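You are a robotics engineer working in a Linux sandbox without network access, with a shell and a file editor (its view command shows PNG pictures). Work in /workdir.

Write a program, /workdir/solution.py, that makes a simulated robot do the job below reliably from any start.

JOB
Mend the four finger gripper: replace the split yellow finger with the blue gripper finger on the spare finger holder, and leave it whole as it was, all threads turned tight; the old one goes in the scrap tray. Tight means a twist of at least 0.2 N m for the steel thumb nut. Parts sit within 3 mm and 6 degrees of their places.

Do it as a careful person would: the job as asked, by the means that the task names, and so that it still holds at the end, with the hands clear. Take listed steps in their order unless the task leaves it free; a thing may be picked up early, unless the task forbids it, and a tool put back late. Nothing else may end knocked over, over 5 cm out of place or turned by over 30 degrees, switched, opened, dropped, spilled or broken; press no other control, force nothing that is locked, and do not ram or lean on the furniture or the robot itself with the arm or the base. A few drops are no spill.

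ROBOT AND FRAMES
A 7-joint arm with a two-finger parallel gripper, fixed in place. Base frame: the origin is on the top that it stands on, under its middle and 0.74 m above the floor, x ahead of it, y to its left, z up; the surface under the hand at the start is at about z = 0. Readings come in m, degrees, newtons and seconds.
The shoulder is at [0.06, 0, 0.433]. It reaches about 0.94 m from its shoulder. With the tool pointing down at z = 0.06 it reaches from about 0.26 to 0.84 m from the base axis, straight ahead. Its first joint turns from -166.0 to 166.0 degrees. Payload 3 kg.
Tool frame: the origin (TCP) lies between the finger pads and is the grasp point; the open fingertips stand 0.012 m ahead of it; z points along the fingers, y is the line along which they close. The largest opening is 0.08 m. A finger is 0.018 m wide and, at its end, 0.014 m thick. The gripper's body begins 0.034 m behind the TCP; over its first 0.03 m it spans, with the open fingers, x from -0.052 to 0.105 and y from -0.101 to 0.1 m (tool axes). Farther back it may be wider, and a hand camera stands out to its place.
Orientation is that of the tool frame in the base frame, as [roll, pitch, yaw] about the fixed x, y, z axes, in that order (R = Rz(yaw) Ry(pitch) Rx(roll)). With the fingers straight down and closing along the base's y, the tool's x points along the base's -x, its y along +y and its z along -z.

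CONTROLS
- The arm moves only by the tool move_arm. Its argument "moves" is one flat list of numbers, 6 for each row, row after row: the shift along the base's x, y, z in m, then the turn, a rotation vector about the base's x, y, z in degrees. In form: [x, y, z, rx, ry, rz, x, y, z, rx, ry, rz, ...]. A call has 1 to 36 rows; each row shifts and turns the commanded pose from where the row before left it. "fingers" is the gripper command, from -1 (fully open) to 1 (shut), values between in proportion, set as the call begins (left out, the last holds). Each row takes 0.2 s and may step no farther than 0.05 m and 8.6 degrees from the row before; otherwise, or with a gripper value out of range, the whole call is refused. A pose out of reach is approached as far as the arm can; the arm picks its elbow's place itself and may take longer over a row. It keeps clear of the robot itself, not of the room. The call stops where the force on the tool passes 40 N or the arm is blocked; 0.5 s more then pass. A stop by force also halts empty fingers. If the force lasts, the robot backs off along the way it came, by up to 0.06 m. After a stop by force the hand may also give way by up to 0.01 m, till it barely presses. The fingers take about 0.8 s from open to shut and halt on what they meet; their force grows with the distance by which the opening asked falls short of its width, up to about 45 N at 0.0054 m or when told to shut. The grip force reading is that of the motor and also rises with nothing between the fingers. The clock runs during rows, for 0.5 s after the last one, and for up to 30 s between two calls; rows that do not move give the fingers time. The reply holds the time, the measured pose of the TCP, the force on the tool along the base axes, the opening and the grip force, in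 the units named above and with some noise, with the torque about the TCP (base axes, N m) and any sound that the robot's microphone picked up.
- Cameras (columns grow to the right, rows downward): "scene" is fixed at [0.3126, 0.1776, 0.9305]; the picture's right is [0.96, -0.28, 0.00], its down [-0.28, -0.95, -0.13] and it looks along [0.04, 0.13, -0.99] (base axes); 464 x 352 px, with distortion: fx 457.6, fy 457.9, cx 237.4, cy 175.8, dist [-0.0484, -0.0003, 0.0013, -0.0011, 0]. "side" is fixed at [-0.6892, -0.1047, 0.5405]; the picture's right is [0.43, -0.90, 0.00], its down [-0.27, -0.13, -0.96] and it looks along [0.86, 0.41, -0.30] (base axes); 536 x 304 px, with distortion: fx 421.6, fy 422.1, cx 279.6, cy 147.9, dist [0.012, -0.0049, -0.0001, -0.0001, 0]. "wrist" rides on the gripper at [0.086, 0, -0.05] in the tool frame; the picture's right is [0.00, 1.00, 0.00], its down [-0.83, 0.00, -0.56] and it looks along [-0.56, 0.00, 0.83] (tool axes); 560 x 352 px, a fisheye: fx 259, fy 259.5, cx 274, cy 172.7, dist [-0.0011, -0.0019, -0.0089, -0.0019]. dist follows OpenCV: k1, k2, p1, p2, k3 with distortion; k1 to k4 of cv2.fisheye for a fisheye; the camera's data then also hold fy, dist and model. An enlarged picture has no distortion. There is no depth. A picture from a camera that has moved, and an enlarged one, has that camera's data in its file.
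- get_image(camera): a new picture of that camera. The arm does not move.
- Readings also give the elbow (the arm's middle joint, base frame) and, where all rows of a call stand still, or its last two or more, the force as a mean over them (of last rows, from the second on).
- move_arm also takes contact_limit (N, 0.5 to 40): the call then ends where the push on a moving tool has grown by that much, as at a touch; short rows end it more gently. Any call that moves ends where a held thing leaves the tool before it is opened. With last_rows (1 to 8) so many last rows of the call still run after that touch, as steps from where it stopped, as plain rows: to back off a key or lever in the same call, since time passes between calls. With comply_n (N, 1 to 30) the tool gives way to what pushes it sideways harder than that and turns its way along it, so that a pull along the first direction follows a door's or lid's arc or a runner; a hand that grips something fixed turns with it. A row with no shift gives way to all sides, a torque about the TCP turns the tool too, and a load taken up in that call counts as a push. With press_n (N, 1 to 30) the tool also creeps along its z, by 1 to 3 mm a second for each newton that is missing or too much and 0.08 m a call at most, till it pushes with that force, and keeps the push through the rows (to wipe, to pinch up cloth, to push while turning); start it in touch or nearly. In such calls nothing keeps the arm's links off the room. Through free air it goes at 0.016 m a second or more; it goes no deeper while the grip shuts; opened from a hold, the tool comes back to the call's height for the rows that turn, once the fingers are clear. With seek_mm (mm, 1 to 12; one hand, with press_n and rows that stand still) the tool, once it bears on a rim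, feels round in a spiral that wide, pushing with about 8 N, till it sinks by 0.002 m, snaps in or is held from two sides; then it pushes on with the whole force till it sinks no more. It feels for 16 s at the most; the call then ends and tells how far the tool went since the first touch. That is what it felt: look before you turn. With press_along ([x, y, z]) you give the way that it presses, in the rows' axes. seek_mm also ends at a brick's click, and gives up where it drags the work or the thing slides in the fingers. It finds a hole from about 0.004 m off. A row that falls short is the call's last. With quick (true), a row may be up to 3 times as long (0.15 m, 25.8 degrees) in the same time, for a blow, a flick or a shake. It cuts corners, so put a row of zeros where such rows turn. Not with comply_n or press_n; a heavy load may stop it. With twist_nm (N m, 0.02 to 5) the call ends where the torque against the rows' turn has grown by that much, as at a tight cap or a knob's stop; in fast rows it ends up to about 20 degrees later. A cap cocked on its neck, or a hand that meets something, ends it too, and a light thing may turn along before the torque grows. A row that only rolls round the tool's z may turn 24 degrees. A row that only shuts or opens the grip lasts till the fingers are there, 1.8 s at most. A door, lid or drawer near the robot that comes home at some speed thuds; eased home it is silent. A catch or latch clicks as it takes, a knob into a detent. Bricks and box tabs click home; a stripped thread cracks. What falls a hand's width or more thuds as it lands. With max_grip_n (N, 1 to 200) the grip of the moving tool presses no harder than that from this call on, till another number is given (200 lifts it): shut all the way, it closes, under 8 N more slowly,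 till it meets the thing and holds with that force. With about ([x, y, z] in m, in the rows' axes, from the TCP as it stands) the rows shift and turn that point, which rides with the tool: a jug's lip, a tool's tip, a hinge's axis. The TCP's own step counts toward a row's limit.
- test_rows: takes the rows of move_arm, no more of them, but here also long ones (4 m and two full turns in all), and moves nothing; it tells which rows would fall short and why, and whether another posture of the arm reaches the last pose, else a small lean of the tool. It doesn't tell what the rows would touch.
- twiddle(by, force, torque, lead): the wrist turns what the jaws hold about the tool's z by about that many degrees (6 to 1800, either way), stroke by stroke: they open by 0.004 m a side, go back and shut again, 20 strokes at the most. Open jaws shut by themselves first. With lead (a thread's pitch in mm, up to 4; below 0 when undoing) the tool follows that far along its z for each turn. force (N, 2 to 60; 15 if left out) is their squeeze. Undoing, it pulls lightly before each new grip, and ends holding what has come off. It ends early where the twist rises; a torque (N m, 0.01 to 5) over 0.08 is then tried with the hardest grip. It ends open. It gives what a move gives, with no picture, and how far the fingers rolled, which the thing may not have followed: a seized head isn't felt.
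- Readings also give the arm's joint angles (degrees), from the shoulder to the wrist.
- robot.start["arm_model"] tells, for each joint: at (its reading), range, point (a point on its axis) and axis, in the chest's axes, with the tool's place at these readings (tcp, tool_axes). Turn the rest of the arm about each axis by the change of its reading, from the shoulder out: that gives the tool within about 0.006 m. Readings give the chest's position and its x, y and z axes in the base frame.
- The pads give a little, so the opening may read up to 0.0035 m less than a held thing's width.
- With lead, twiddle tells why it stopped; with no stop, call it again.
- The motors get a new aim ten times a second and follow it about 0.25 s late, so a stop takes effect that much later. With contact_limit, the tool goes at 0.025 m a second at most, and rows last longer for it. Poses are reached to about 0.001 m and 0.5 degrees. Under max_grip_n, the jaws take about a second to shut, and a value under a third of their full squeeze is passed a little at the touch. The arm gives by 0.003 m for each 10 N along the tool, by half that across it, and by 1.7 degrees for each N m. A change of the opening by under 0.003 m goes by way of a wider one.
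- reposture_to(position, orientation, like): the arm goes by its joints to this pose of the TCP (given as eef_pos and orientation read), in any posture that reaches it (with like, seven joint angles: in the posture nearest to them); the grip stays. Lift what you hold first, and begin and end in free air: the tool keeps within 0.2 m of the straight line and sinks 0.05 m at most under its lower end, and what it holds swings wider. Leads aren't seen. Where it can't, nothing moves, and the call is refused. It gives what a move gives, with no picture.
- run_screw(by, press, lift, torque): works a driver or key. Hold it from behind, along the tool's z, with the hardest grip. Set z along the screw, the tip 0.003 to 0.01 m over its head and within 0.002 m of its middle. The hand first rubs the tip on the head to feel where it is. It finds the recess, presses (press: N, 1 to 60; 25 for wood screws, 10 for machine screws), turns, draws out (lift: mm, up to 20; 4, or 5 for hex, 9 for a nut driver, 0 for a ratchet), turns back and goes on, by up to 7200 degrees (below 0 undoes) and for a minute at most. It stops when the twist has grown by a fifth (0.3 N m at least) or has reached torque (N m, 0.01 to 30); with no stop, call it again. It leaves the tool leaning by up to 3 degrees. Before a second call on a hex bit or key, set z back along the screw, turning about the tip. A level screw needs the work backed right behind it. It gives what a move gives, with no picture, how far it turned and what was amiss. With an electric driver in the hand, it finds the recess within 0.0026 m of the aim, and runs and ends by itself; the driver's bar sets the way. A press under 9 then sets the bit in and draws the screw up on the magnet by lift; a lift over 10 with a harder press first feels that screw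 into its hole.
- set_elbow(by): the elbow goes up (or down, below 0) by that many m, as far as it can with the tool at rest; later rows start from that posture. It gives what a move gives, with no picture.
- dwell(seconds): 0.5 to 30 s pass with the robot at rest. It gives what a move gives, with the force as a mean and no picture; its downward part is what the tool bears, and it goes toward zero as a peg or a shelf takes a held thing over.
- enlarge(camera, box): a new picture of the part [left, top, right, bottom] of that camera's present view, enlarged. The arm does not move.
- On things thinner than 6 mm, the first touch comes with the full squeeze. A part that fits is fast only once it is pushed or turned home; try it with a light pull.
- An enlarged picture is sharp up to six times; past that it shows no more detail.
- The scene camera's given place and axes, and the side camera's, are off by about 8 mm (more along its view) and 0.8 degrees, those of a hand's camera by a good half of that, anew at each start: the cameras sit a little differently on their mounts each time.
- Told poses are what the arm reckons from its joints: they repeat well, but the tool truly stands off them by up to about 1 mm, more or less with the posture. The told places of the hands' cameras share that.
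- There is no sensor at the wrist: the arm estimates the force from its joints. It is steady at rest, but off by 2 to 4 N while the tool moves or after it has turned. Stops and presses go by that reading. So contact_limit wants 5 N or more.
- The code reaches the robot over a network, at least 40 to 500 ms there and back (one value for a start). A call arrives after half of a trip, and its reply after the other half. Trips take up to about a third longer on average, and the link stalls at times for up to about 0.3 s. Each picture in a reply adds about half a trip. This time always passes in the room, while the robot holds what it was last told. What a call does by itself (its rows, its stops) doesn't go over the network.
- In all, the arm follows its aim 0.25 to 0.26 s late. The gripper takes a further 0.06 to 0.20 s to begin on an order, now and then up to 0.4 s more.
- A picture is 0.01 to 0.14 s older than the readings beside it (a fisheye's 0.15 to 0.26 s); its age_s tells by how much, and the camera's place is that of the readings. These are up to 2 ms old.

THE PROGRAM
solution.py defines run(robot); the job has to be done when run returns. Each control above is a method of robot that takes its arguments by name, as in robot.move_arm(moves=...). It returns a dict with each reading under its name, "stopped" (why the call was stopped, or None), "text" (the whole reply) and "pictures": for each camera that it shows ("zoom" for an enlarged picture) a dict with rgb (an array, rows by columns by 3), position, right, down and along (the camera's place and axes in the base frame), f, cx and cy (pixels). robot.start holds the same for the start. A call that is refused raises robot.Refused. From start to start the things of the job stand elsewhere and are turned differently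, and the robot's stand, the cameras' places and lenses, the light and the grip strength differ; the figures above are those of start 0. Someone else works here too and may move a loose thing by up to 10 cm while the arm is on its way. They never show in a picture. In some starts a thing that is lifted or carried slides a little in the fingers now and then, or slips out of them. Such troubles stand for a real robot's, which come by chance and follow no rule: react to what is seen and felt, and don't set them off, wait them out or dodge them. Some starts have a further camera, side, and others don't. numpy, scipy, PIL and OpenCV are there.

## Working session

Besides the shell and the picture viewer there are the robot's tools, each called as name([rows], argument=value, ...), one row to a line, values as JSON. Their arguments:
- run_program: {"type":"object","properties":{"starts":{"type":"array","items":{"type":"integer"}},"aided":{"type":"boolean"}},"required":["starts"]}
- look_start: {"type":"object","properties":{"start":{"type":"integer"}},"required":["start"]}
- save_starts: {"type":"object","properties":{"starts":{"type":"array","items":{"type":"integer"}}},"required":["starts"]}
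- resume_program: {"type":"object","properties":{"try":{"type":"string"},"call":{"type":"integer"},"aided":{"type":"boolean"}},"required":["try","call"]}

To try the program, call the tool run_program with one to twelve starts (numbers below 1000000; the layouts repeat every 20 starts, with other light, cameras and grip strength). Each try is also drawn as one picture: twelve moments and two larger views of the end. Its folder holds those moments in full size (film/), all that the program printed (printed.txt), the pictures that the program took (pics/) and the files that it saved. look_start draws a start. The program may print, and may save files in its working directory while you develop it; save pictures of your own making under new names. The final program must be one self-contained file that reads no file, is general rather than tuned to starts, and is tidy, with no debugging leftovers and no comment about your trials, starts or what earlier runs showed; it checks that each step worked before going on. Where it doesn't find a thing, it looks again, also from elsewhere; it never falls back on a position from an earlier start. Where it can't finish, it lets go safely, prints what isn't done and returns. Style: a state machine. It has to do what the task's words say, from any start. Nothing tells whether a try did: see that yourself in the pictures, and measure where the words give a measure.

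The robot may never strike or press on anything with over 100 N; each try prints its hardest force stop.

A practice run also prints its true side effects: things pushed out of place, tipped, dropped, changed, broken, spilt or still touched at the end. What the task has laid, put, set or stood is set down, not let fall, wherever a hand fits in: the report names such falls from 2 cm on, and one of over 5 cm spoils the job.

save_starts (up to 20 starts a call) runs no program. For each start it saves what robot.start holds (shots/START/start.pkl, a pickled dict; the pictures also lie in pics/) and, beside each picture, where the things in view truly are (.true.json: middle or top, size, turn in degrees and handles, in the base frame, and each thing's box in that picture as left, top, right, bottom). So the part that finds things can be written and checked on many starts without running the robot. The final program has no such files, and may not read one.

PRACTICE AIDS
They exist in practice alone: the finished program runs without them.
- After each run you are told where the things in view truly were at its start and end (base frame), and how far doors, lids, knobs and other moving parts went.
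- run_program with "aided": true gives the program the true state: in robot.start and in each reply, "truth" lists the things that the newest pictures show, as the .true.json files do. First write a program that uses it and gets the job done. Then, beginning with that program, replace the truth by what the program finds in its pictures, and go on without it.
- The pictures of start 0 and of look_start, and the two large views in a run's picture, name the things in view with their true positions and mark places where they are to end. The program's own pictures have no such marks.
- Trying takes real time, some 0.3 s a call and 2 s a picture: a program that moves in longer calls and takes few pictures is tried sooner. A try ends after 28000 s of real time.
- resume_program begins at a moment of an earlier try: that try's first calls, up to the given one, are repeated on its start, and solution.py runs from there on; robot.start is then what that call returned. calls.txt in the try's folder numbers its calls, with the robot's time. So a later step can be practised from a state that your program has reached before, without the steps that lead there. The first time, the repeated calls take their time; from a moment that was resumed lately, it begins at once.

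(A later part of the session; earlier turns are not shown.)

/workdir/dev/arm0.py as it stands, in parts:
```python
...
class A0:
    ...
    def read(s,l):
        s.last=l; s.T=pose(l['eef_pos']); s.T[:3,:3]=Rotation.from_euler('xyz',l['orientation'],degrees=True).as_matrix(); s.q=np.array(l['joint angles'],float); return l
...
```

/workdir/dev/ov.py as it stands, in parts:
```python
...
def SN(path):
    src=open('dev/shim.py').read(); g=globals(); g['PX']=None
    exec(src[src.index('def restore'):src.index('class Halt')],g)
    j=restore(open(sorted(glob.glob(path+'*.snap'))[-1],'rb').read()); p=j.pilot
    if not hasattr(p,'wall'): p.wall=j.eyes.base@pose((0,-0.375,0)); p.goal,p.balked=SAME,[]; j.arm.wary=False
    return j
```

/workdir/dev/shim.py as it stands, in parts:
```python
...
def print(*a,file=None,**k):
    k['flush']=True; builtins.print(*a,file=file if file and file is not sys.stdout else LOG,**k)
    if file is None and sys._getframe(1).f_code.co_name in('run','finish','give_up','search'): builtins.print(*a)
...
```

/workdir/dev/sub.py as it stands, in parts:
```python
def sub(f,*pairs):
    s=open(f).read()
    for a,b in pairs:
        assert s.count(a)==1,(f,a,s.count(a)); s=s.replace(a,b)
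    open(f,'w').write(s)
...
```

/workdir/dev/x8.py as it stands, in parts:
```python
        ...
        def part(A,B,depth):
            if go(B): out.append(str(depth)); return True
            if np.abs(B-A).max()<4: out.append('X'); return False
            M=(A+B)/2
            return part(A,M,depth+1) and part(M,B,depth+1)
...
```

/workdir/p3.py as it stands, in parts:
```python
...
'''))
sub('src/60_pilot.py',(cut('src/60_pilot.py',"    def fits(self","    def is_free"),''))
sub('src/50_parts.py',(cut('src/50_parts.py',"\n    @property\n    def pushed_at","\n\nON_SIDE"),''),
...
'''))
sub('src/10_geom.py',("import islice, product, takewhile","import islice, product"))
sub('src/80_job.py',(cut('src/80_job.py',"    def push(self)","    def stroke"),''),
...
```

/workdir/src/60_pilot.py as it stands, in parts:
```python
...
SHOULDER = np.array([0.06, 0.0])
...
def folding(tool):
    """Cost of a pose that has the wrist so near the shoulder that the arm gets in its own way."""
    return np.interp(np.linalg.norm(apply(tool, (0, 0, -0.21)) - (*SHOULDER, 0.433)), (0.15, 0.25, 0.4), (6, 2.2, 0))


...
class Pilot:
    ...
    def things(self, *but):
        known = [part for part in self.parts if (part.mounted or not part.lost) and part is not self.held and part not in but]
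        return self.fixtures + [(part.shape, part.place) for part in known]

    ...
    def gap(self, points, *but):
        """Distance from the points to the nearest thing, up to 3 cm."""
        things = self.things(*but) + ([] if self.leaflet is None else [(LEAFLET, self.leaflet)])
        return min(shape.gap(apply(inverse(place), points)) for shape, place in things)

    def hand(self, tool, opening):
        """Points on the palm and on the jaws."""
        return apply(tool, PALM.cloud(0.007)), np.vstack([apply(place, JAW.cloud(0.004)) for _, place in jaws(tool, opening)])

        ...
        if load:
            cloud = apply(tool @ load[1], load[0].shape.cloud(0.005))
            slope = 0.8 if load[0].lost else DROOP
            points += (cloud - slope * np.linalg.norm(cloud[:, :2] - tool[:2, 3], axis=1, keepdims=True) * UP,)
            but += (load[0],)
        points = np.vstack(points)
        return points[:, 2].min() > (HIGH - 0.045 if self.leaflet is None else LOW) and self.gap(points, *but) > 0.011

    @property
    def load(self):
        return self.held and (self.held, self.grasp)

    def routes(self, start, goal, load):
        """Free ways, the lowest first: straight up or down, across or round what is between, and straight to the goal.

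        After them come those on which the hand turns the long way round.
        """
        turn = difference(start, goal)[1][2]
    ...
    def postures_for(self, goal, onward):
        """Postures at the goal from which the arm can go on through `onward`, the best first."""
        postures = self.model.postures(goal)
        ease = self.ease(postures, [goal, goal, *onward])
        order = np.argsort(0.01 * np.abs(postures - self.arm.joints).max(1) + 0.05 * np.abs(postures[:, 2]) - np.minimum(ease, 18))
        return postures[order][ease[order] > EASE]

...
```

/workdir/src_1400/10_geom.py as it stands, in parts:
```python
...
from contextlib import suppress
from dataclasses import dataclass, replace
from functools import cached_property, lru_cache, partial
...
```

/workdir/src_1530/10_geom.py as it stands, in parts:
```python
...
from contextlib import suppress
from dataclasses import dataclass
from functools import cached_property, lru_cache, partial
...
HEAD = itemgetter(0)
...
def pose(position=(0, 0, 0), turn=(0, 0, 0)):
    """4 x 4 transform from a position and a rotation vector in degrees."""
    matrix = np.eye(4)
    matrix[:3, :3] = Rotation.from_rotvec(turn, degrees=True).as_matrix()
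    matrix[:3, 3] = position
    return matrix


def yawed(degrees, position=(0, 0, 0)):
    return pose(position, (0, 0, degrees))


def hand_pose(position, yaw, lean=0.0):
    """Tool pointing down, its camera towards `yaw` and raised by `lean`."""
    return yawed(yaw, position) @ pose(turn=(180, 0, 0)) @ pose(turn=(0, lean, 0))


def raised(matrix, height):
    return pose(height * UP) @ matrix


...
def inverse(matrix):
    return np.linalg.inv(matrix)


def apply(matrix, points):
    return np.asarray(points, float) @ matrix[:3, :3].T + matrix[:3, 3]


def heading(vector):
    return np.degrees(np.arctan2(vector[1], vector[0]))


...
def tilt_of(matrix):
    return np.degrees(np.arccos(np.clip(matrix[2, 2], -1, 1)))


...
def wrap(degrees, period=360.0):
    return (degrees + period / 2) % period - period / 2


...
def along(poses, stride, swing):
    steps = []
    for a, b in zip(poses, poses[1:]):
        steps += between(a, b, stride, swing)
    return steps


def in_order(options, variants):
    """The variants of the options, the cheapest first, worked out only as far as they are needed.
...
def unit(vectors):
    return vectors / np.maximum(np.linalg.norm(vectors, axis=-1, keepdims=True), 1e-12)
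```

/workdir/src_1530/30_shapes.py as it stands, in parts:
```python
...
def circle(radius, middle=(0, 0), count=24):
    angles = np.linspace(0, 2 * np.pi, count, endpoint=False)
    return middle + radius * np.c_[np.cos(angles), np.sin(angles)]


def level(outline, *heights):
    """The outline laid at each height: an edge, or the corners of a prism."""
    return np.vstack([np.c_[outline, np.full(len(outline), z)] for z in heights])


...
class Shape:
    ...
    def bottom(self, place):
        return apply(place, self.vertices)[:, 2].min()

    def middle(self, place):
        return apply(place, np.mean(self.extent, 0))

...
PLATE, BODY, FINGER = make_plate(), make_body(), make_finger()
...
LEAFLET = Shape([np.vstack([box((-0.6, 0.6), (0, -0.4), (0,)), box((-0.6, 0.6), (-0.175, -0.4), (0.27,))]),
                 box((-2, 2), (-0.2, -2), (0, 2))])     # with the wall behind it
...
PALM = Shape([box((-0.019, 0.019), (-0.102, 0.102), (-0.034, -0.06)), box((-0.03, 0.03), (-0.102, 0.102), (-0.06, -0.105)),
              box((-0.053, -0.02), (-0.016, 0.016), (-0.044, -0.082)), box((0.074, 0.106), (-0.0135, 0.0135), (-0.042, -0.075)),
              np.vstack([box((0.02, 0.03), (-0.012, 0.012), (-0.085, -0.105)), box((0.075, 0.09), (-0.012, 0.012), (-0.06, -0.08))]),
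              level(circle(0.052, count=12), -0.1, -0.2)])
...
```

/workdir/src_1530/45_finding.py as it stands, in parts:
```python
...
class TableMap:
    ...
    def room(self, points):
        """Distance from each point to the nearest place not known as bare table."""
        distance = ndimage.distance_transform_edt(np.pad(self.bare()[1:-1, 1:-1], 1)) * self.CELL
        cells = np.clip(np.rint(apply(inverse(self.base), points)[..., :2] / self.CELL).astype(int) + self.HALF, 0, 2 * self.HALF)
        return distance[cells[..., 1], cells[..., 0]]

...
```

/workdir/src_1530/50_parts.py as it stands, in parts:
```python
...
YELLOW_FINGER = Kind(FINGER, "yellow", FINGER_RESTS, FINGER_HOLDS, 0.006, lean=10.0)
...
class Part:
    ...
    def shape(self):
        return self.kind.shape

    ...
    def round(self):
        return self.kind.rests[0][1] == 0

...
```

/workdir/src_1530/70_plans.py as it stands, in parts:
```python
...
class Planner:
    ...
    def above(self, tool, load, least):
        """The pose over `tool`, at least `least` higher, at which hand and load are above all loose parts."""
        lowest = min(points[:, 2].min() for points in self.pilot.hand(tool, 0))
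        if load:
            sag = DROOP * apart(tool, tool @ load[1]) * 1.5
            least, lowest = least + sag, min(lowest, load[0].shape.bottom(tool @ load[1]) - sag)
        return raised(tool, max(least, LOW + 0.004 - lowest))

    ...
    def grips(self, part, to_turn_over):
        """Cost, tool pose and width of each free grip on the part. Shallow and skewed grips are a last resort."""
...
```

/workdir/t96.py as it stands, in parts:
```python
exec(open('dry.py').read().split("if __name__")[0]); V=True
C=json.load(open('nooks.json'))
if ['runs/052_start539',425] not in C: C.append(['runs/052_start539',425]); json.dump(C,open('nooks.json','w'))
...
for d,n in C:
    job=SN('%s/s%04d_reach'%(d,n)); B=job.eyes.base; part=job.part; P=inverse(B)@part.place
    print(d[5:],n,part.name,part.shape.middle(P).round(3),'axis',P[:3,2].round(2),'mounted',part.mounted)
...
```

View /workdir/v/nooks.png

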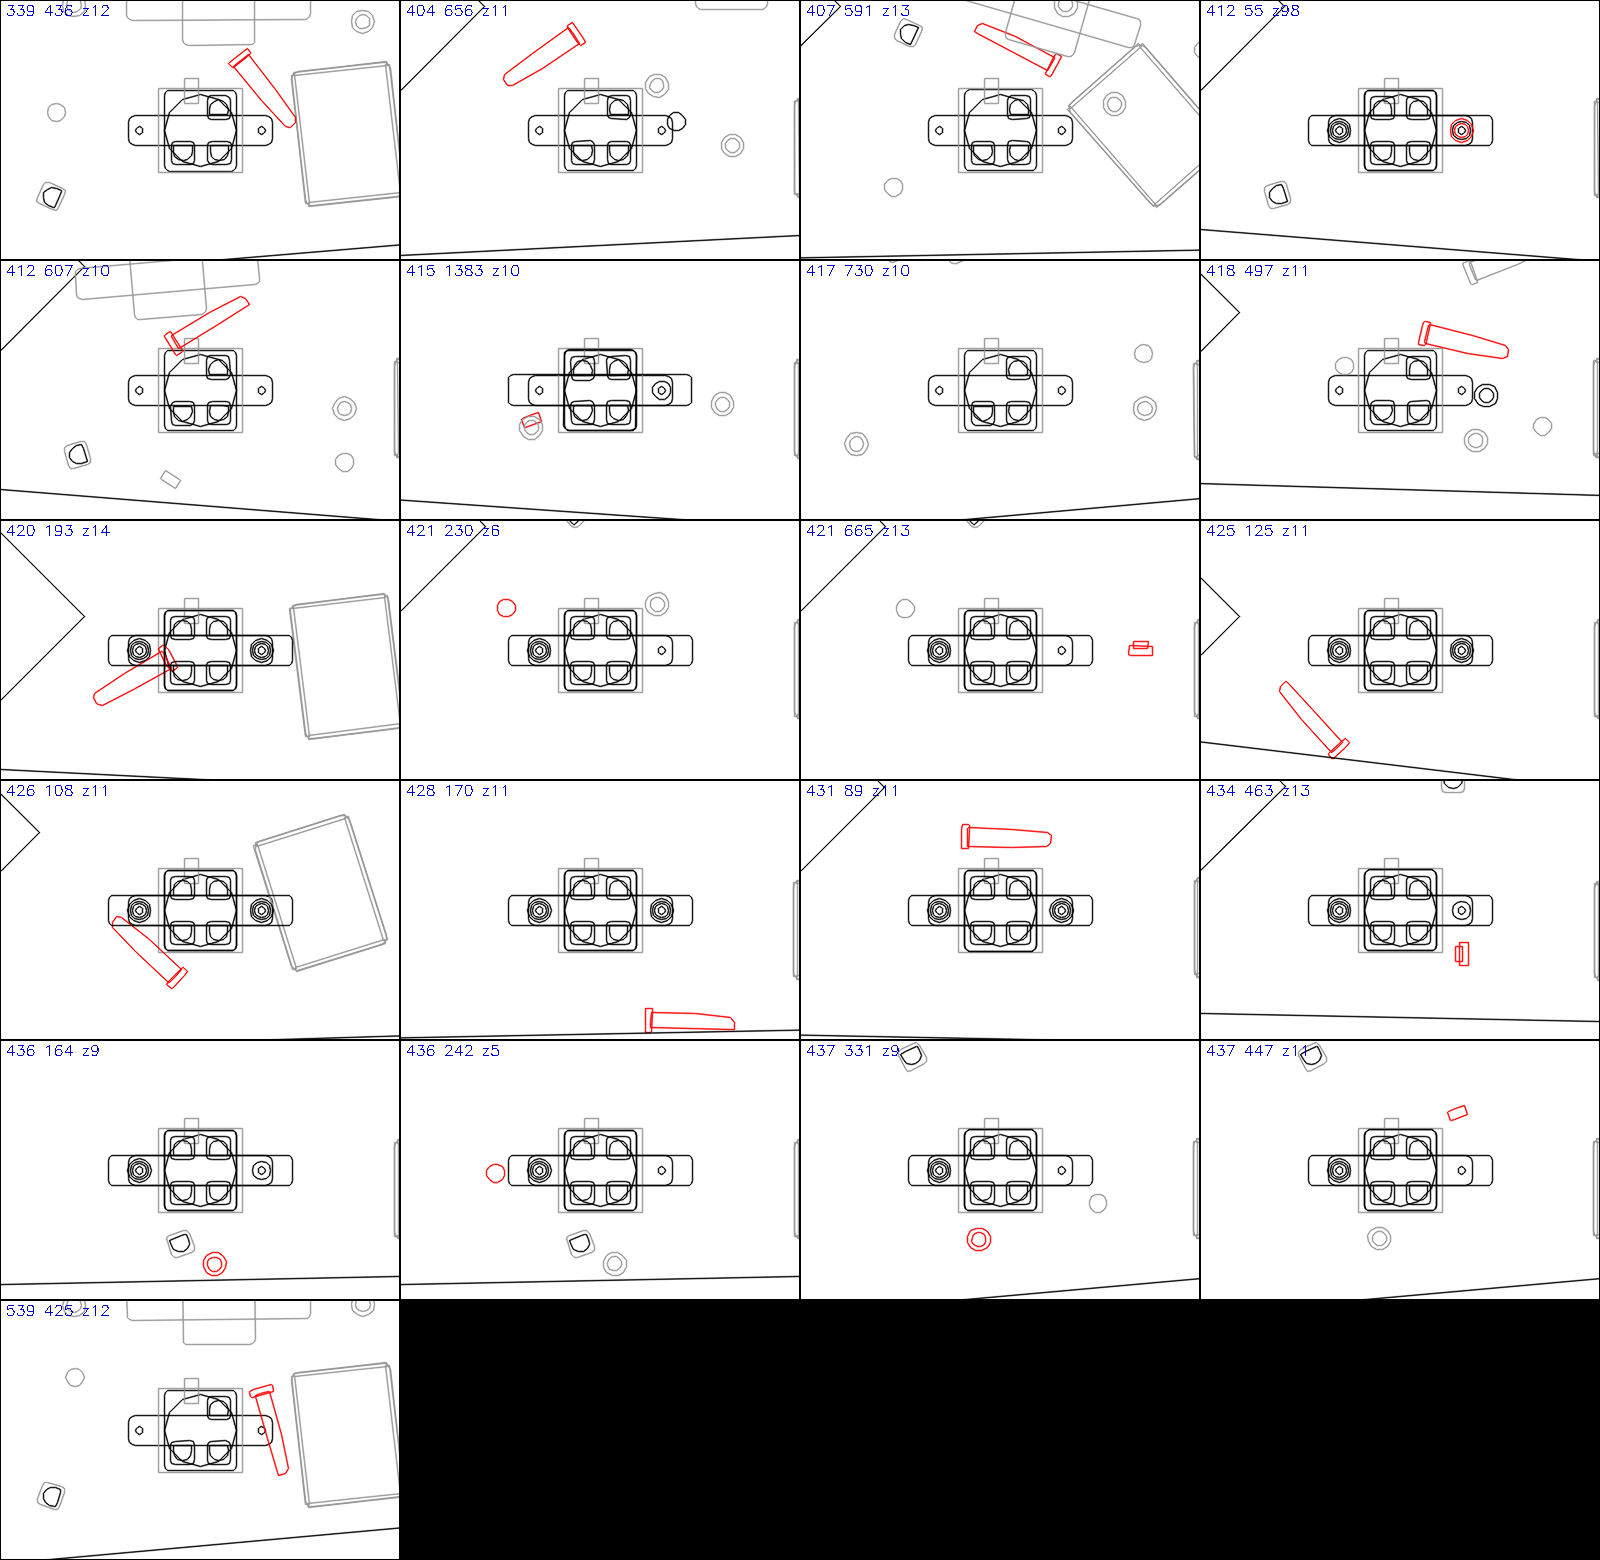

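```bash
cd /workdir && cp -r src src_1630 && sed -n '/^class TableMap/,$p' src/45_finding.py; cat dev/shim.py dev/sub.py; cat dev/x10.py; cat dry.py
```

```text
class TableMap:
    """Where bare table has been seen around the gripper, in the gripper's frame."""

    CELL, HALF = 0.005, 120

    def __init__(self, base):
        self.base = base
        steps = np.arange(-self.HALF, self.HALF + 1) * self.CELL
        self.points = apply(base, np.dstack([*np.meshgrid(steps, steps), np.zeros((len(steps),) * 2)]))
        self.votes = np.zeros(self.points.shape[:2])

    def add(self, view, table):
        pixels = view.project(self.points)
        self.votes += sample(table.astype(np.float32), pixels) * view.shows(pixels)

    def block(self, point):
        self.votes[np.linalg.norm(self.points[..., :2] - point[:2], axis=2) < 0.025] = -3

    def bare(self):
        bare = ndimage.binary_opening(ndimage.binary_closing(self.votes > 0.8), iterations=2)
        patches = ndimage.label(bare)[0]
        near = patches[self.HALF - 30:self.HALF + 30, self.HALF - 30:self.HALF + 30]
        return patches == np.bincount(near[near > 0], minlength=2).argmax()

    def top(self, view):
        """Mask of the table's top in the view, with the small things on it but without its very edge."""
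        beyond = ndimage.distance_transform_edt(~np.pad(self.bare(), 20)) > 16
        inner = (ndimage.distance_transform_edt(~beyond) > 19)[20:-20, 20:-20].astype(np.uint8)
        outlines = cv2.findContours(inner, cv2.RETR_EXTERNAL, cv2.CHAIN_APPROX_NONE)[0]
        outlines = [view.project(self.points[cells[:, 0, 1], cells[:, 0, 0]]).astype(np.int32) for cells in outlines]
        return cv2.fillPoly(np.zeros(view.size[::-1], np.uint8), outlines, 1) > 0

    def room(self, points):
        """Distance from each point to the nearest place not known as bare table."""
        distance = ndimage.distance_transform_edt(np.pad(self.bare()[1:-1, 1:-1], 1)) * self.CELL
        cells = np.clip(np.rint(apply(inverse(self.base), points)[..., :2] / self.CELL).astype(int) + self.HALF, 0, 2 * self.HALF)
        return distance[cells[..., 1], cells[..., 0]]

    def leaflet(self):
        """Pose of the leaflet's foot: the straight border of the table on that long side of the gripper where it is nearer."""
        bare, columns, borders = self.bare(), np.arange(self.HALF - 36, self.HALF + 37), []
        for side in (-1, 1):
            strip = bare[self.HALF::side, columns]
            depth = (len(strip) - np.argmax(strip[::-1], 0)) * self.CELL * strip.any(0)
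            x = (columns - self.HALF) * self.CELL
            lines = np.array(list(product(np.arange(-0.3, 0.3, 0.01), np.arange(0.07, 0.6, 0.003))))
            slope, middle = lines[np.argmax(np.exp(-((lines[:, :1] * x + lines[:, 1:] - depth) / 0.006) ** 2).sum(1))]
            borders.append((middle, yawed(np.degrees(np.arctan(side * slope)) + 90 * (side + 1), (0, side * middle, 0))))
        return self.base @ min(borders, key=HEAD)[1]


# ======== development shim
import pickle, time, base64, traceback, sys
np.set_printoptions(precision=4,suppress=True,linewidth=200)
import builtins
LOG=open('log.txt','w')
def print(*a,file=None,**k):
    k['flush']=True; builtins.print(*a,file=file if file and file is not sys.stdout else LOG,**k)
    if file is None and sys._getframe(1).f_code.co_name in('run','finish','give_up','search'): builtins.print(*a)
class Proxy:
    def __init__(s,r): s.__dict__.update(r=r,n=0,t=0,last=None,pic=0,truth={},log=open('moves.txt','w'))
    def __getattr__(s,k):
        a=getattr(s.r,k)
        if k in('start','Refused'): return a
        def f(**kw):
            r=a(**kw); s.__dict__['n']+=1
            for t in r.get('truth') or []: pass
            if r.get('truth'): s.__dict__['truth']=r['truth']
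            if 't' in r and 'eef_pos' in r:
                s.__dict__['t']=r['t']; s.__dict__['last']=r
                snd=[x for x in r['text'].split('\n') if 'sound' in x or 'hear' in x or 'micro' in x]
                print(s.n,r['t'],k,len(kw.get('moves',[]))//6,{a:b for a,b in kw.items() if a not in('moves','like')},r['eef_pos'],r['orientation'],'F',r['wrist_force'],'T',r['ft_torque'],'op',r['opening'],r['grasp_force'],'j',r['joint angles'],(r['stopped'] or '')[:70],snd or '',file=s.log,flush=True)
                if snd: print('   sound',s.n,snd)
            return r
        return f
def mm(x): return np.round(np.asarray(x)*1000,1)
def show(P): return '%s yaw %.1f tilt %.1f'%(mm(P[:3,3]),heading(P[:3,0]),tilt_of(P))
PX=None; SAVE=[]
_look=Arm.look
def look(self,*a,**k):
    v=_look(self,*a,**k); v.tool=self.tool; v.n=PX.n; v.opening=self.opening
    if KEEP: pickle.dump(dict(v.__dict__,screens=None),open('v%04d.pkl'%PX.n,'wb'))
    return v
Arm.look=look
_fit=fit
def fit(parts,place,views,doubt,screens=(),camera_doubt=(0,0)):
    P,q=_fit(parts,place,views,doubt,screens,camera_doubt); who=sys._getframe(1).f_code.co_name
    if who!='recognise':
        c=parts[0][1][:3,3] if who=='locate_in_hand' else np.zeros(3)
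        quiet=who=='locate_in_hand' and sys._getframe(3).f_code.co_name=='slide' and q>0.7 and np.linalg.norm(apply(P,c)-c)<0.001
        print('   fit',who,[v.n for v in views],'q %.2f'%q,mm(apply(P,c)-apply(place,c)),np.round(difference(place,P)[1],1),file=PX.log if quiet else sys.stdout)
    return P,q
_rec=Eyes.recognise
def rec(self,part,point,views):
    q,P=_rec(self,part,point,views); print('   recognise',part.name,[v.n for v in views],mm(point),'%.2f'%q,P is not None and show(P)); return q,P
Eyes.recognise=rec
_rep=Arm.reposture
def rep(self,goal,j):
    r=_rep(self,goal,j)
    if not r: print('   refused',self.joints.round(),j.round())
    return r
_sw=Pilot.swing_to
def sw(self,j):
    r=_sw(self,j); print('   swing',j.round(),r); return r
Pilot.swing_to=sw
Arm.reposture=rep
_feel=Arm.feel
def feel(self,z,stride,limit=6.0):
    r=_feel(self,z,stride,limit)
    if not r: print('   touch',PX.n,'at',mm(self.tool[:3,3]),'for',mm(z),sys._getframe(1).f_code.co_name)
    return r
Arm.feel=feel
_stroke=Job.stroke
def stroke(self,m,way,**k):
    r=_stroke(self,m,way,**k)
    if r or k.get('swing',9)<5: print('%s%.2f'%('S' if r else '-',k['twist_nm']),end=' ')
    return r
Job.stroke=stroke
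def snapshot(job,name):
    def enc(o):
        if isinstance(o,Shape): return ('G',next(k for k,v in globals().items() if v is o))
        if isinstance(o,Kind): return ('G',next(k for k,v in globals().items() if v is o))
        if isinstance(o,(list,tuple)): return ('L' if isinstance(o,list) else 'T',[enc(x) for x in o])
        if isinstance(o,Proxy): return ('R',)
        if isinstance(o,View): return ('V',None)
        if isinstance(o,TableMap): return ('M',o.base,o.votes.astype(np.float16))
        if isinstance(o,(Job,Arm,Pilot,Eyes,Planner,Part,Kinematics)):
            if id(o) in seen: return ('S',id(o))
            seen.add(id(o)); return ('O',type(o).__name__,id(o),{k:enc(v) for k,v in o.__dict__.items() if k!='views'})
        if isinstance(o,dict) and 'rgb' in o: return ('V',dict(o,rgb=np.zeros(o['rgb'].shape[:2]+(1,),bool)))
        return ('V',o)
    seen=set(); import zlib; open('s%04d_%s.snap'%(PX.n,name),'wb').write(zlib.compress(pickle.dumps(enc(job))))
def restore(data):
    import zlib; made={}
    def dec(e):
        k=e[0]
        if k=='G': return globals()[e[1]]
        if k in'LT': return (list if k=='L' else tuple)(dec(x) for x in e[1])
        if k=='R': return PX
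        if k=='V': return e[1]
        if k=='M': m=TableMap(e[1]); m.votes=e[2].astype(float); return m
        if k=='S': return made[e[1]]
        o=object.__new__(globals()[e[1]]); made[e[2]]=o
        for a,b in e[3].items(): o.__dict__[a]=dec(b)
        return o
    j=dec(pickle.loads(zlib.decompress(data))); j.views=[]; return j
class Halt(BaseException): pass
def traced(name):
    f=getattr(Job,name)
    def g(self):
        snapshot(self,name)
        p=self.part
        if name not in('choose',): print('[%d t%.0f cpu%.0f] %s %s'%(PX.n,PX.t,time.process_time(),name,(p.name if p and name not in('search','inspect','finish') else '')), ('-> '+show(self.target)) if name in('set_down','insert') else '')
        if HALT(self,name): raise Halt()
        try: return f(self)
        except (Trouble,PX.Refused): raise
        except Exception: traceback.print_exc(file=sys.stdout); raise Halt()
    g.__name__=name; setattr(Job,name,g)
for n in 'survey choose search reach loosen lift carry set_down insert tighten release recover inspect finish give_up'.split(): traced(n)
def run(robot):
    global PX
    PX=Proxy(robot)
    try:
        if SNAP:
            job=restore(base64.b64decode(SNAP)); job.setbacks=0; PX.__dict__['n']=SNAP_N; PATCH(job); job.run(getattr(job,SNAP_STATE))
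        else:
            job=Job(PX); job.run(job.survey)
    except Halt: print('halted')
    except Exception: traceback.print_exc(file=sys.stdout)
KEEP=True; SNAP=None
HALT=lambda job,name: False
PATCH=lambda job: None
def sub(f,*pairs):
    s=open(f).read()
    for a,b in pairs:
        assert s.count(a)==1,(f,a,s.count(a)); s=s.replace(a,b)
    open(f,'w').write(s)
def cut(f,a,b):
    s=open(f).read(); i=s.index(a); return s[i:s.index(b,i)]
# ---- practice fixture: drops one part beside the gripper again and again
RNG=None; T=dict(mode=0,n=0,armed=True,set0=0,tries=0,i=0,t0=0,dead=set())
def true_of(self,part,point,rad=0.12):
    for t in PX.truth:
        if 'centre' in t and t['name'].split()[-1]==part.name.split()[-1] and np.linalg.norm(np.array(t['centre'])-point)<rad and t['centre'][2]<0.1 and ('yellow' in t['name'])==('yellow' in part.name):
            return 'TRUE %s uv %s yaw %s tilt %s'%(t['centre'],mm(apply(inverse(self.base),t['centre'])),t['yaw'],t['tilt'])
_examine=Eyes.examine
def examine(self,part,point):
    r=_examine(self,part,point); print('  ',true_of(self,part,point),'found' if r else 'MISSED'); return r
Eyes.examine=examine
_choose=Job.choose
def choose(self):
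    if self.pilot.missing() and not self.blinded(): return self.search
    self.views=[]; self.due=None
    if self.planner.kept is None: self.planner.keep_room_for(self.parts[5])
    if self.pilot.held: return self.carry
    by={p.name:p for p in self.parts}
    names=[n for n in (['spare blue finger'] if T['mode']==0 else ['far thumb nut','far spacer'] if T['mode']==1 else ['near thumb nut','near spacer']) if n not in T['dead']]
    if not names: raise Halt()
    p=by[names[T['i']%len(names)]]
    if not T['armed']:
        ok=tilt_of(p.place)<10 and any(self.planner.grips(p,False)); stuck=self.setbacks-T['set0']>4 or T['tries']>9
        if ok or stuck:
            print('RESULT',p.name,'OK' if ok else 'STUCK','tries',T['tries'],'setbacks',self.setbacks-T['set0'],'t %.0f'%(PX.t-T['t0'])); T['armed']=True; T['i']+=1; self.setbacks=0
            if stuck: T['dead'].add(p.name)
            if PX.t>TMAX: raise Halt()
            return self.choose
    T['tries']+=1; p.tries=0; self.part=p
    if T['tries']>20: raise Halt()
    return self.reach
Job.choose=choose; traced('choose')
_carry=Job.carry
def carry(self):
    part=self.pilot.held
    if not T['armed']: return _carry(self)
    B=self.eyes.base; choices=[]
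    for k in range(12):
        a=RNG.uniform(0,2*np.pi); r=RNG.uniform(0.062,0.09) if part.round else RNG.uniform(0.07,0.11)
        if part.round and abs(r*np.sin(a))<0.03: r=0.115
        tool=self.arm.tool@pose(turn=(0,RNG.choice([0,0,45,-60]) if part.round and k<8 else 0,0)); tool[:2,3]=apply(B,(r*np.cos(a),r*np.sin(a),0))[:2]
        z=next((z for z in np.arange(0.13,0.3,0.01) if self.pilot.is_free(at_height(tool,z),self.pilot.load)),None)
        if z: choices.append((0.1*k,at_height(tool,z),[raised(at_height(tool,z),0.04)]))
    self.pilot.go(choices); print('DROP',part.name,'at',mm(apply(inverse(B),(self.arm.tool@self.pilot.grasp)[:3,3])),'call',PX.n)
    try: self.arm.move(wait=3,fingers=1-(self.width+0.006)/0.04)
    except Trouble: pass
    T.update(armed=False,set0=self.setbacks+1,tries=0,t0=PX.t)
    raise Slipped('let go by the fixture')
carry.__name__='carry'; Job.carry=carry
_drag=Job.drag
def drag(self):
    p=self.part; a=p.shape.middle(p.place); r=_drag(self); B=inverse(self.eyes.base)
    print('   DRAGGED',p.name,mm(apply(B,a)),'->',mm(apply(B,p.shape.middle(p.place))),'tool yaw %.0f lean %.0f'%(heading((B@self.arm.tool)[:3,0]),np.degrees(np.arcsin(self.arm.tool[2,0])))); return r
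Job.drag=drag
_run=run
def run(robot):
    global RNG
    seed=int(robot.start['pictures']['wrist']['rgb'].astype(np.int64).sum()); RNG=np.random.default_rng(seed)
    T['mode']=[0,1,0,2][seed%4]; print('MODE',T['mode'])
    _run(robot)
exec(open('dev/ov.py').read())
import traceback
class Fake:
    class Refused(Exception): pass
    def __init__(s,st):
        s.start=st; s.k=Kinematics(st); s.q=np.array(st['joint angles'],float)[None]; s.T=s.k.forward(s.q)[0][0]; s.op=0.08; s.n=0; s.job=None; s.worst=99; s.reps=0; s.top=0; s.held=[]; s.mingap=9; s.low=set()
    def reply(s,stop=None):
        T=s.k.forward(s.q)[0][0]; s.n+=1
        return dict(eef_pos=T[:3,3],orientation=Rotation.from_matrix(T[:3,:3]).as_euler('xyz',degrees=True),opening=s.op,wrist_force=[0,0,0],ft_torque=[0,0,0],stopped=stop,**{'joint angles':s.q[0]})
    def move_arm(s,moves,fingers=None,contact_limit=None,twist_nm=None,**kw):
        if fingers is not None: s.op=s.job.width if fingers==1 else 0.04*(1-fingers)
        for r in np.reshape(moves,(-1,6)):
            assert np.linalg.norm(r[:3])<=0.05 and np.linalg.norm(r[3:])<=8.6,r
            N=pose(s.T[:3,3]+r[:3],r[3:])@pose(-s.T[:3,3])@s.T; p=s.job.pilot.held
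            if p and contact_limit and r[2]<0:
                P=N@s.job.pilot.grasp
                floor=(p.seat[2,3]+THREAD*(p.kind is THUMB_NUT)) if apart(P,p.seat)<0.01 else P[2,3]-p.shape.bottom(P)+TRAY_FLOOR*(p is s.job.scrap)
                if P[2,3]<floor-0.0005: return s.reply('as was asked')
            s.T=N
            if p and p.round: s.top=max(s.top,N[2,3])
            if np.abs(r).max()>0:
                q,_=s.k.solve(s.q,s.T,3); s.q=np.clip(q,s.k.low-[0,0,0,14,0,0,0],s.k.high); s.worst=min(s.worst,s.k.margin(s.q)[0])
                if s.k.margin(s.q)[0]<2.5: s.low.add((sys._getframe(3).f_code.co_name,s.job.part and s.job.part.name,int(np.argmin(np.minimum(s.q-s.k.low,s.k.high-s.q)))))
        return s.reply()
    def dwell(s,seconds): return s.reply()
    def reposture_to(s,position,orientation,like):
        s.q=np.array(like)[None]; s.T=s.k.forward(s.q)[0][0]; s.reps+=1
        if s.job.pilot.held and s.job.pilot.held.name not in s.held[-1:]: s.held.append(s.job.pilot.held.name)

        return s.reply()
def world(s):
    st=L(f'shots/{s}/start.pkl'); th=truth(s); B=true_base(s); R=Fake(st); job=Job(R); R.job=job; e=job.eyes; job.arm.note(R.reply()); job.arm.aim=job.arm.tool
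    sp=[(k[1],t['yaw']) for k,t in th.items() if k[0]=='blue gripper finger' and k[1][2]<0.06][0]; tr=[(k[1],t['yaw']) for k,t in th.items() if k[0]=='mend scrap'][0]
    lf=[(k[1],t['yaw']) for k,t in th.items() if k[0]=='gripper leaflet']
    LF=yawed(lf[0][1]+180,(*lf[0][0][:2],0))@pose((0,0.0965,0)) if lf else B@pose((0,-0.13,0))
    SP=yawed(sp[1],(*sp[0][:2],0)); TR=yawed(tr[1],(*tr[0][:2],0))
    def map_bench(base,view):
        e.map=TableMap(B); P=e.map.points; Q=apply(inverse(B),P); ok=(Q[...,1]<0.225)&(apply(inverse(LF),P)[...,1]>0)&~((P[...,0]<0.165)&(np.abs(P[...,1])<0.24))
        for T,x,y in((B,.1,.03),(B,.06,.06),(SP,.02,.02),(TR,.08,.06),(B@pose((-.24,.1,0)),.035,.035)): ok&=~(np.abs(apply(inverse(T),P)[...,:2])<(x,y)).all(-1)
        e.map.votes=ok*2.; job.pilot.leaflet=LF; job.pilot.wall=B@pose((0,-0.375,0)); return []
    def cal(base,g,v): e.base=B
    e.find_base=lambda:(e.overview(B[:3,3]) or B,SLOTS[1],None); e.map_bench=map_bench; e.calibrate=cal; job.arm.look=lambda *a:None
    e.watch=lambda v:True; e.confirm=lambda p:True; e.locate_in_hand=lambda v:job.pilot.grasp; e.seat_offset=lambda v:np.zeros(3)
    job.survey(); job.tray.place,job.tray.lost=TR,False; job.parts[1].place,job.parts[1].lost=SP,False
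    def search():
        p=next(p for p in job.parts if p.lost); t=tilt_of(p.place); p.lost=False
        if t<30: P=levelled(p.place)
        else: P=pose(turn=unit(np.cross(p.place[:3,2],UP))*(t-90))@p.place; P[:3,3]=p.place[:3,3]
        p.place=raised(P,-p.shape.bottom(P)); return job.choose
    job.search=search
    def loosen():
        m=job.arm.aim
        for i in range(getattr(job.part,'n',0),6):
            job.stroke(m,1); job.part.n=i+1
            if job.cramped(m): print('cramped',i); return job.release
        job.arm.move(raised(m,THREAD)); job.part.threaded=False; job.part.place=raised(job.part.place,THREAD); return job.lift
    def tighten():
        m=job.arm.aim; job.pilot.held=None; job.part.threaded=True
        for i in range(3):
            job.stroke(m,-1)
            if i>2 and job.cramped(m): print('cramped',i); return job.release
        job.part.tight=True; job.part.place=job.part.seat; return job.release
    job.loosen,job.tighten=loosen,tighten; e.confirm=lambda p,v=None:True; job.arm.look=lambda *a:View(job.arm.wrist_picture,job.arm.tool@job.arm.mount)
    return job,R,B
def drive(job,R,B):
    state=job.choose; picks=0; bad=[]
    while state:
        name=state.__name__; t=time.time()
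        try: state=state()
        except Trouble as tr:
            bad.append((name,job.part.name,str(tr))); state=job.recover if len(bad)<3 else None
        picks+=name=='lift'
        if V and name in('reach','carry'):
            T=inverse(B)@job.arm.tool; print('%-6s %-20s uv %s yaw %4.0f lean %3.0f  j %s %.1fs'%(name,job.part.name,np.round(T[:3,3],3),heading(T[:3,0]),np.degrees(np.arcsin(T[2,0])),job.arm.joints.round(),time.time()-t))
    return picks,bad
if __name__=='__main__':
    S=[int(a) for a in sys.argv[1:]] or range(20); V=len(S)==1
    for s in S:
        t=time.time(); job,R,B=world(s); picks,bad=drive(job,R,B); print(s,'picks',picks,'reps',R.reps,'HELD',R.held,'top %.2f'%R.top,'margin %.0f'%R.worst,'cpu %.0f'%(time.time()-t),bad,R.low or '',flush=True)
```

```bash
cd /workdir && cat > src/75_rake.py <<'E'


# ---------------------------------------------------------------- getting a part out of a nook

class Rake:
    """Plans strokes that push a part towards the open with the flange of a finger, which the hand holds by its tip."""

    def __init__(self, planner):
        self.planner, self.pilot, self.map = planner, planner.pilot, planner.eyes.map

    def strokes(self, part):
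        """Cost, and the tool's first and last pose, of each stroke, and the place where it should leave the part."""
        pilot, options = self.pilot, []
        tall = np.vstack([apply(place, shape.cloud(0.01)) for shape, place in pilot.things()])
        tall = tall[tall[:, 2] > 0.04]
        start = raised(part.place, 0.002 - min(0, part.shape.bottom(part.place)))
        cloud, holds = apply(start, part.shape.cloud(0.005)), np.unique(np.round([hold[0] for hold in part.kind.holds], 2), axis=0)

        def openness(place):
            points = apply(place, holds)
            clear = np.linalg.norm(tall[:, None, :2] - points[:, :2], axis=2).min(0)
            return np.minimum(clear, apply(inverse(pilot.leaflet), points)[:, 1] + 0.04).max()

        for aim, way in product(apply(start, holds), level(circle(1.0, count=24), 0)):
            ahead = cloud[np.abs(np.cross(way, cloud - aim)[:, 2]) < 0.011]
            first = ahead[np.argmin(ahead @ way)]
            touch, slant = (aim + way * ((first - aim) @ way)) * (1, 1, 0), abs(way @ start[:3, 2]) * (not part.round)
            for length in (0.015, 0.03, 0.045, 0.06, 0.08):
                place = self.pushed(part.shape, start, touch, length * way)
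                if pilot.gap(apply(place, part.shape.cloud(0.005))) < min(0, pilot.gap(cloud)) - 0.001:
                    break
                if openness(place) > openness(start) + 0.008 and self.map.room(apply(place, holds)).max() > 0.015:
                    options.append((40 * max(0, 0.11 - openness(place)) + 5 * length + 5 * slant * (1 - slant), part, touch, length * way, place))
        return in_order(sorted(options, key=HEAD), self.hands)

    @staticmethod
    def pushed(shape, place, point, shift):
        """Where a part comes to lie if it is pushed at this point: off its middle, it turns as it goes."""
        lever = (point - shape.middle(place)) * (1, 1, 0)
        turn = heading((lever @ lever + (shape.size / 3.5) ** 2, np.cross(lever, shift)[2]))
        return yawed(turn, point + shift) @ pose(-point) @ place

    def hands(self, cost, part, touch, shift, place):
        """The best ways to hold the finger for this push, with a flat side of its flange ahead."""
        (finger, grasp), way, found = self.pilot.load, unit(shift), []
        for turn, forward, aside in product((0, 90, 180, 270), (0, 18, 32), (0, 18, -18)):
            held = yawed(heading(way)) @ pose(turn=(aside, forward, 0)) @ yawed(turn)
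            first = raised(pose(touch - 0.02 * way) @ held, 0.0025 - finger.shape.bottom(held)) @ inverse(grasp)
            last = pose(shift + 0.007 * way) @ first
            awkward = abs(wrap(heading(first[:3, 0]) - heading(SHOULDER - touch[:2]))) / 180 + forward / 40 + abs(aside) / 25
            if all(self.pilot.room_at(tool) > 0.003 for tool in along([last, first, raised(first, 0.12)], 0.008, 9)):
                found.append((cost + awkward + folding(first), first, last, place))
        doubt = 3 * (found and not any(self.planner.grips(replace(part, place=place), tilt_of(place) > 30)))
        return [(cost + (doubt or 0), *rest) for cost, *rest in sorted(found, key=HEAD)[:3]]
E
python3 - <<'E'
exec(open('dev/sub.py').read())
sub('src/10_geom.py',("from dataclasses import dataclass","from dataclasses import dataclass, replace"))
sub('src/60_pilot.py',('''    @property
    def load(self):''','''    def room_at(self, tool):
        """Distance from the hand and what it holds to the nearest thing."""
        return self.gap(np.vstack([*self.hand(tool, self.arm.opening), apply(tool @ self.grasp, self.held.shape.cloud(0.005))]))

    @property
    def load(self):'''))
E
cat > t97.py <<'E'
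exec(open('dry.py').read().split("if __name__")[0]); V=True
C=json.load(open('nooks.json')); k=int(sys.argv[1]); out={}
sel=[c for c in C if c!=['runs/049_start412',55]]
for d,n in (sel[k::2] if k<2 else [c for c in sel if c[0].endswith(str(k))]):
    job=SN('%s/s%04d_reach'%(d,n)); B=job.eyes.base; part=job.part; p=job.pilot; t=time.time()
    rake=job.parts[1] if part is job.parts[0] else job.parts[0]
    if rake.mounted: rake=Part('r',YELLOW_FINGER,0,rake.seat,rake.place)
    p.held=rake; p.grasp=inverse(hand_pose((-0.001,0,0.079),90,10)); job.arm.opening=0.014; job.arm.joints=np.array([45.,10,0,130,0,50,45])
    log=[]; res='FAIL'
    for it in range(5):
        part.lost=False
        g=next(iter(job.planner.grips(part,tilt_of(part.place)>30 and part is not job.scrap)),None)
        if g and g[0]<9: res='OK'; break
        part.lost=True; got=None
        for c,first,last,place in islice(Rake(job.planner).strokes(part),30):
            if len(p.postures_for(job.planner.above(first,p.load,0.05),[first,last])): got=1; break
        if not got: res='NONE'; break
        log.append((part.place,first@p.grasp,last@p.grasp,first,place,c)); part.place=raised(place,-0.002)
    print(d[5:],n,part.name,res,['%.1f'%l[-1] for l in log],g and '%.1f'%g[0],'%.0fs'%(time.time()-t),flush=True)
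    im=np.full((300,400,3),255,np.uint8); px=lambda q:np.round(np.c_[200+q[:,0]*900,150-q[:,1]*900]).astype(np.int32)
    def dr(sh,pl,col,m=9):
        for c in sh.corners[:m]:
            q=apply(inverse(B)@pl,c); cv2.polylines(im,[cv2.convexHull(px(q))],True,col or ((0,0,0) if q[:,2].max()>0.04 else (150,150,150)),1,cv2.LINE_AA)
    part.lost=True
    for sh,pl in p.things(): dr(sh,pl,None)
    dr(LEAFLET,p.leaflet,None,1)
    for a,f,l,T,b,c in log: dr(part.shape,a,(0,0,255)); dr(FINGER,f,(255,0,0),1); dr(FINGER,l,(255,150,0),1); dr(PALM,T,(220,220,220),1)
    dr(part.shape,part.place,(0,160,0) if res=='OK' else (200,0,200))
    cv2.putText(im,'%s %d %s'%(d[-3:],n,res),(5,15),0,0.5,(200,0,0)); cv2.rectangle(im,(0,0),(399,299),(0,0,0)); out[d,n]=im
pickle.dump(out,open('rk%d.pkl'%k,'wb'))
E
cat > t98.py <<'E'
import pickle,cv2,numpy as np
o={**pickle.load(open('rk0.pkl','rb')),**pickle.load(open('rk1.pkl','rb'))}; ims=[o[k] for k in sorted(o)]
while len(ims)%4: ims.append(ims[0]*0)
cv2.imwrite('v/nooks.png',np.vstack([np.hstack(ims[i:i+4]) for i in range(0,len(ims),4)]))
E
export OMP_NUM_THREADS=1; (timeout 550 python3 t97.py 0 > o1.txt 2>&1 & timeout 550 python3 t97.py 1 > o2.txt 2>&1; wait); cat o1.txt o2.txt; python3 t98.py
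```

```text
048_start339 436 split yellow finger FAIL ['3.8', '4.4', '2.1', '2.2', '1.8'] 13.3 27s
049_start407 591 split yellow finger NONE ['2.5', '2.3'] 15.6 18s
049_start415 1383 near spacer NONE [] None 8s
049_start418 497 split yellow finger OK ['3.3'] 1.7 58s
050_start421 230 far spacer OK ['4.5'] 3.8 71s
050_start425 125 spare blue finger NONE ['4.0', '5.6'] None 31s
050_start428 170 spare blue finger NONE [] None 24s
050_start434 463 far thumb nut NONE [] None 7s
050_start436 242 far spacer OK ['2.1', '1.3'] 1.0 16s
050_start437 447 far spacer OK ['1.4'] 0.6 8s
049_start404 656 spare blue finger OK ['1.6'] 1.4 40s
049_start412 607 split yellow finger NONE ['2.1', '2.1', '2.4'] 15.2 69s
049_start417 730 spare blue finger OK ['0.3'] 0.7 6s
050_start420 193 spare blue finger NONE [] None 35s
050_start421 665 far thumb nut OK ['0.5'] 0.7 7s
050_start426 108 spare blue finger OK ['4.2', '1.7'] 2.2 77s
050_start431 89 spare blue finger OK ['3.4'] 1.9 133s
050_start436 164 far thumb nut NONE [] None 6s
050_start437 331 far thumb nut OK ['2.4'] 1.3 6s
052_start539 425 split yellow finger NONE ['3.1', '3.0', '2.0'] 15.3 60s
```

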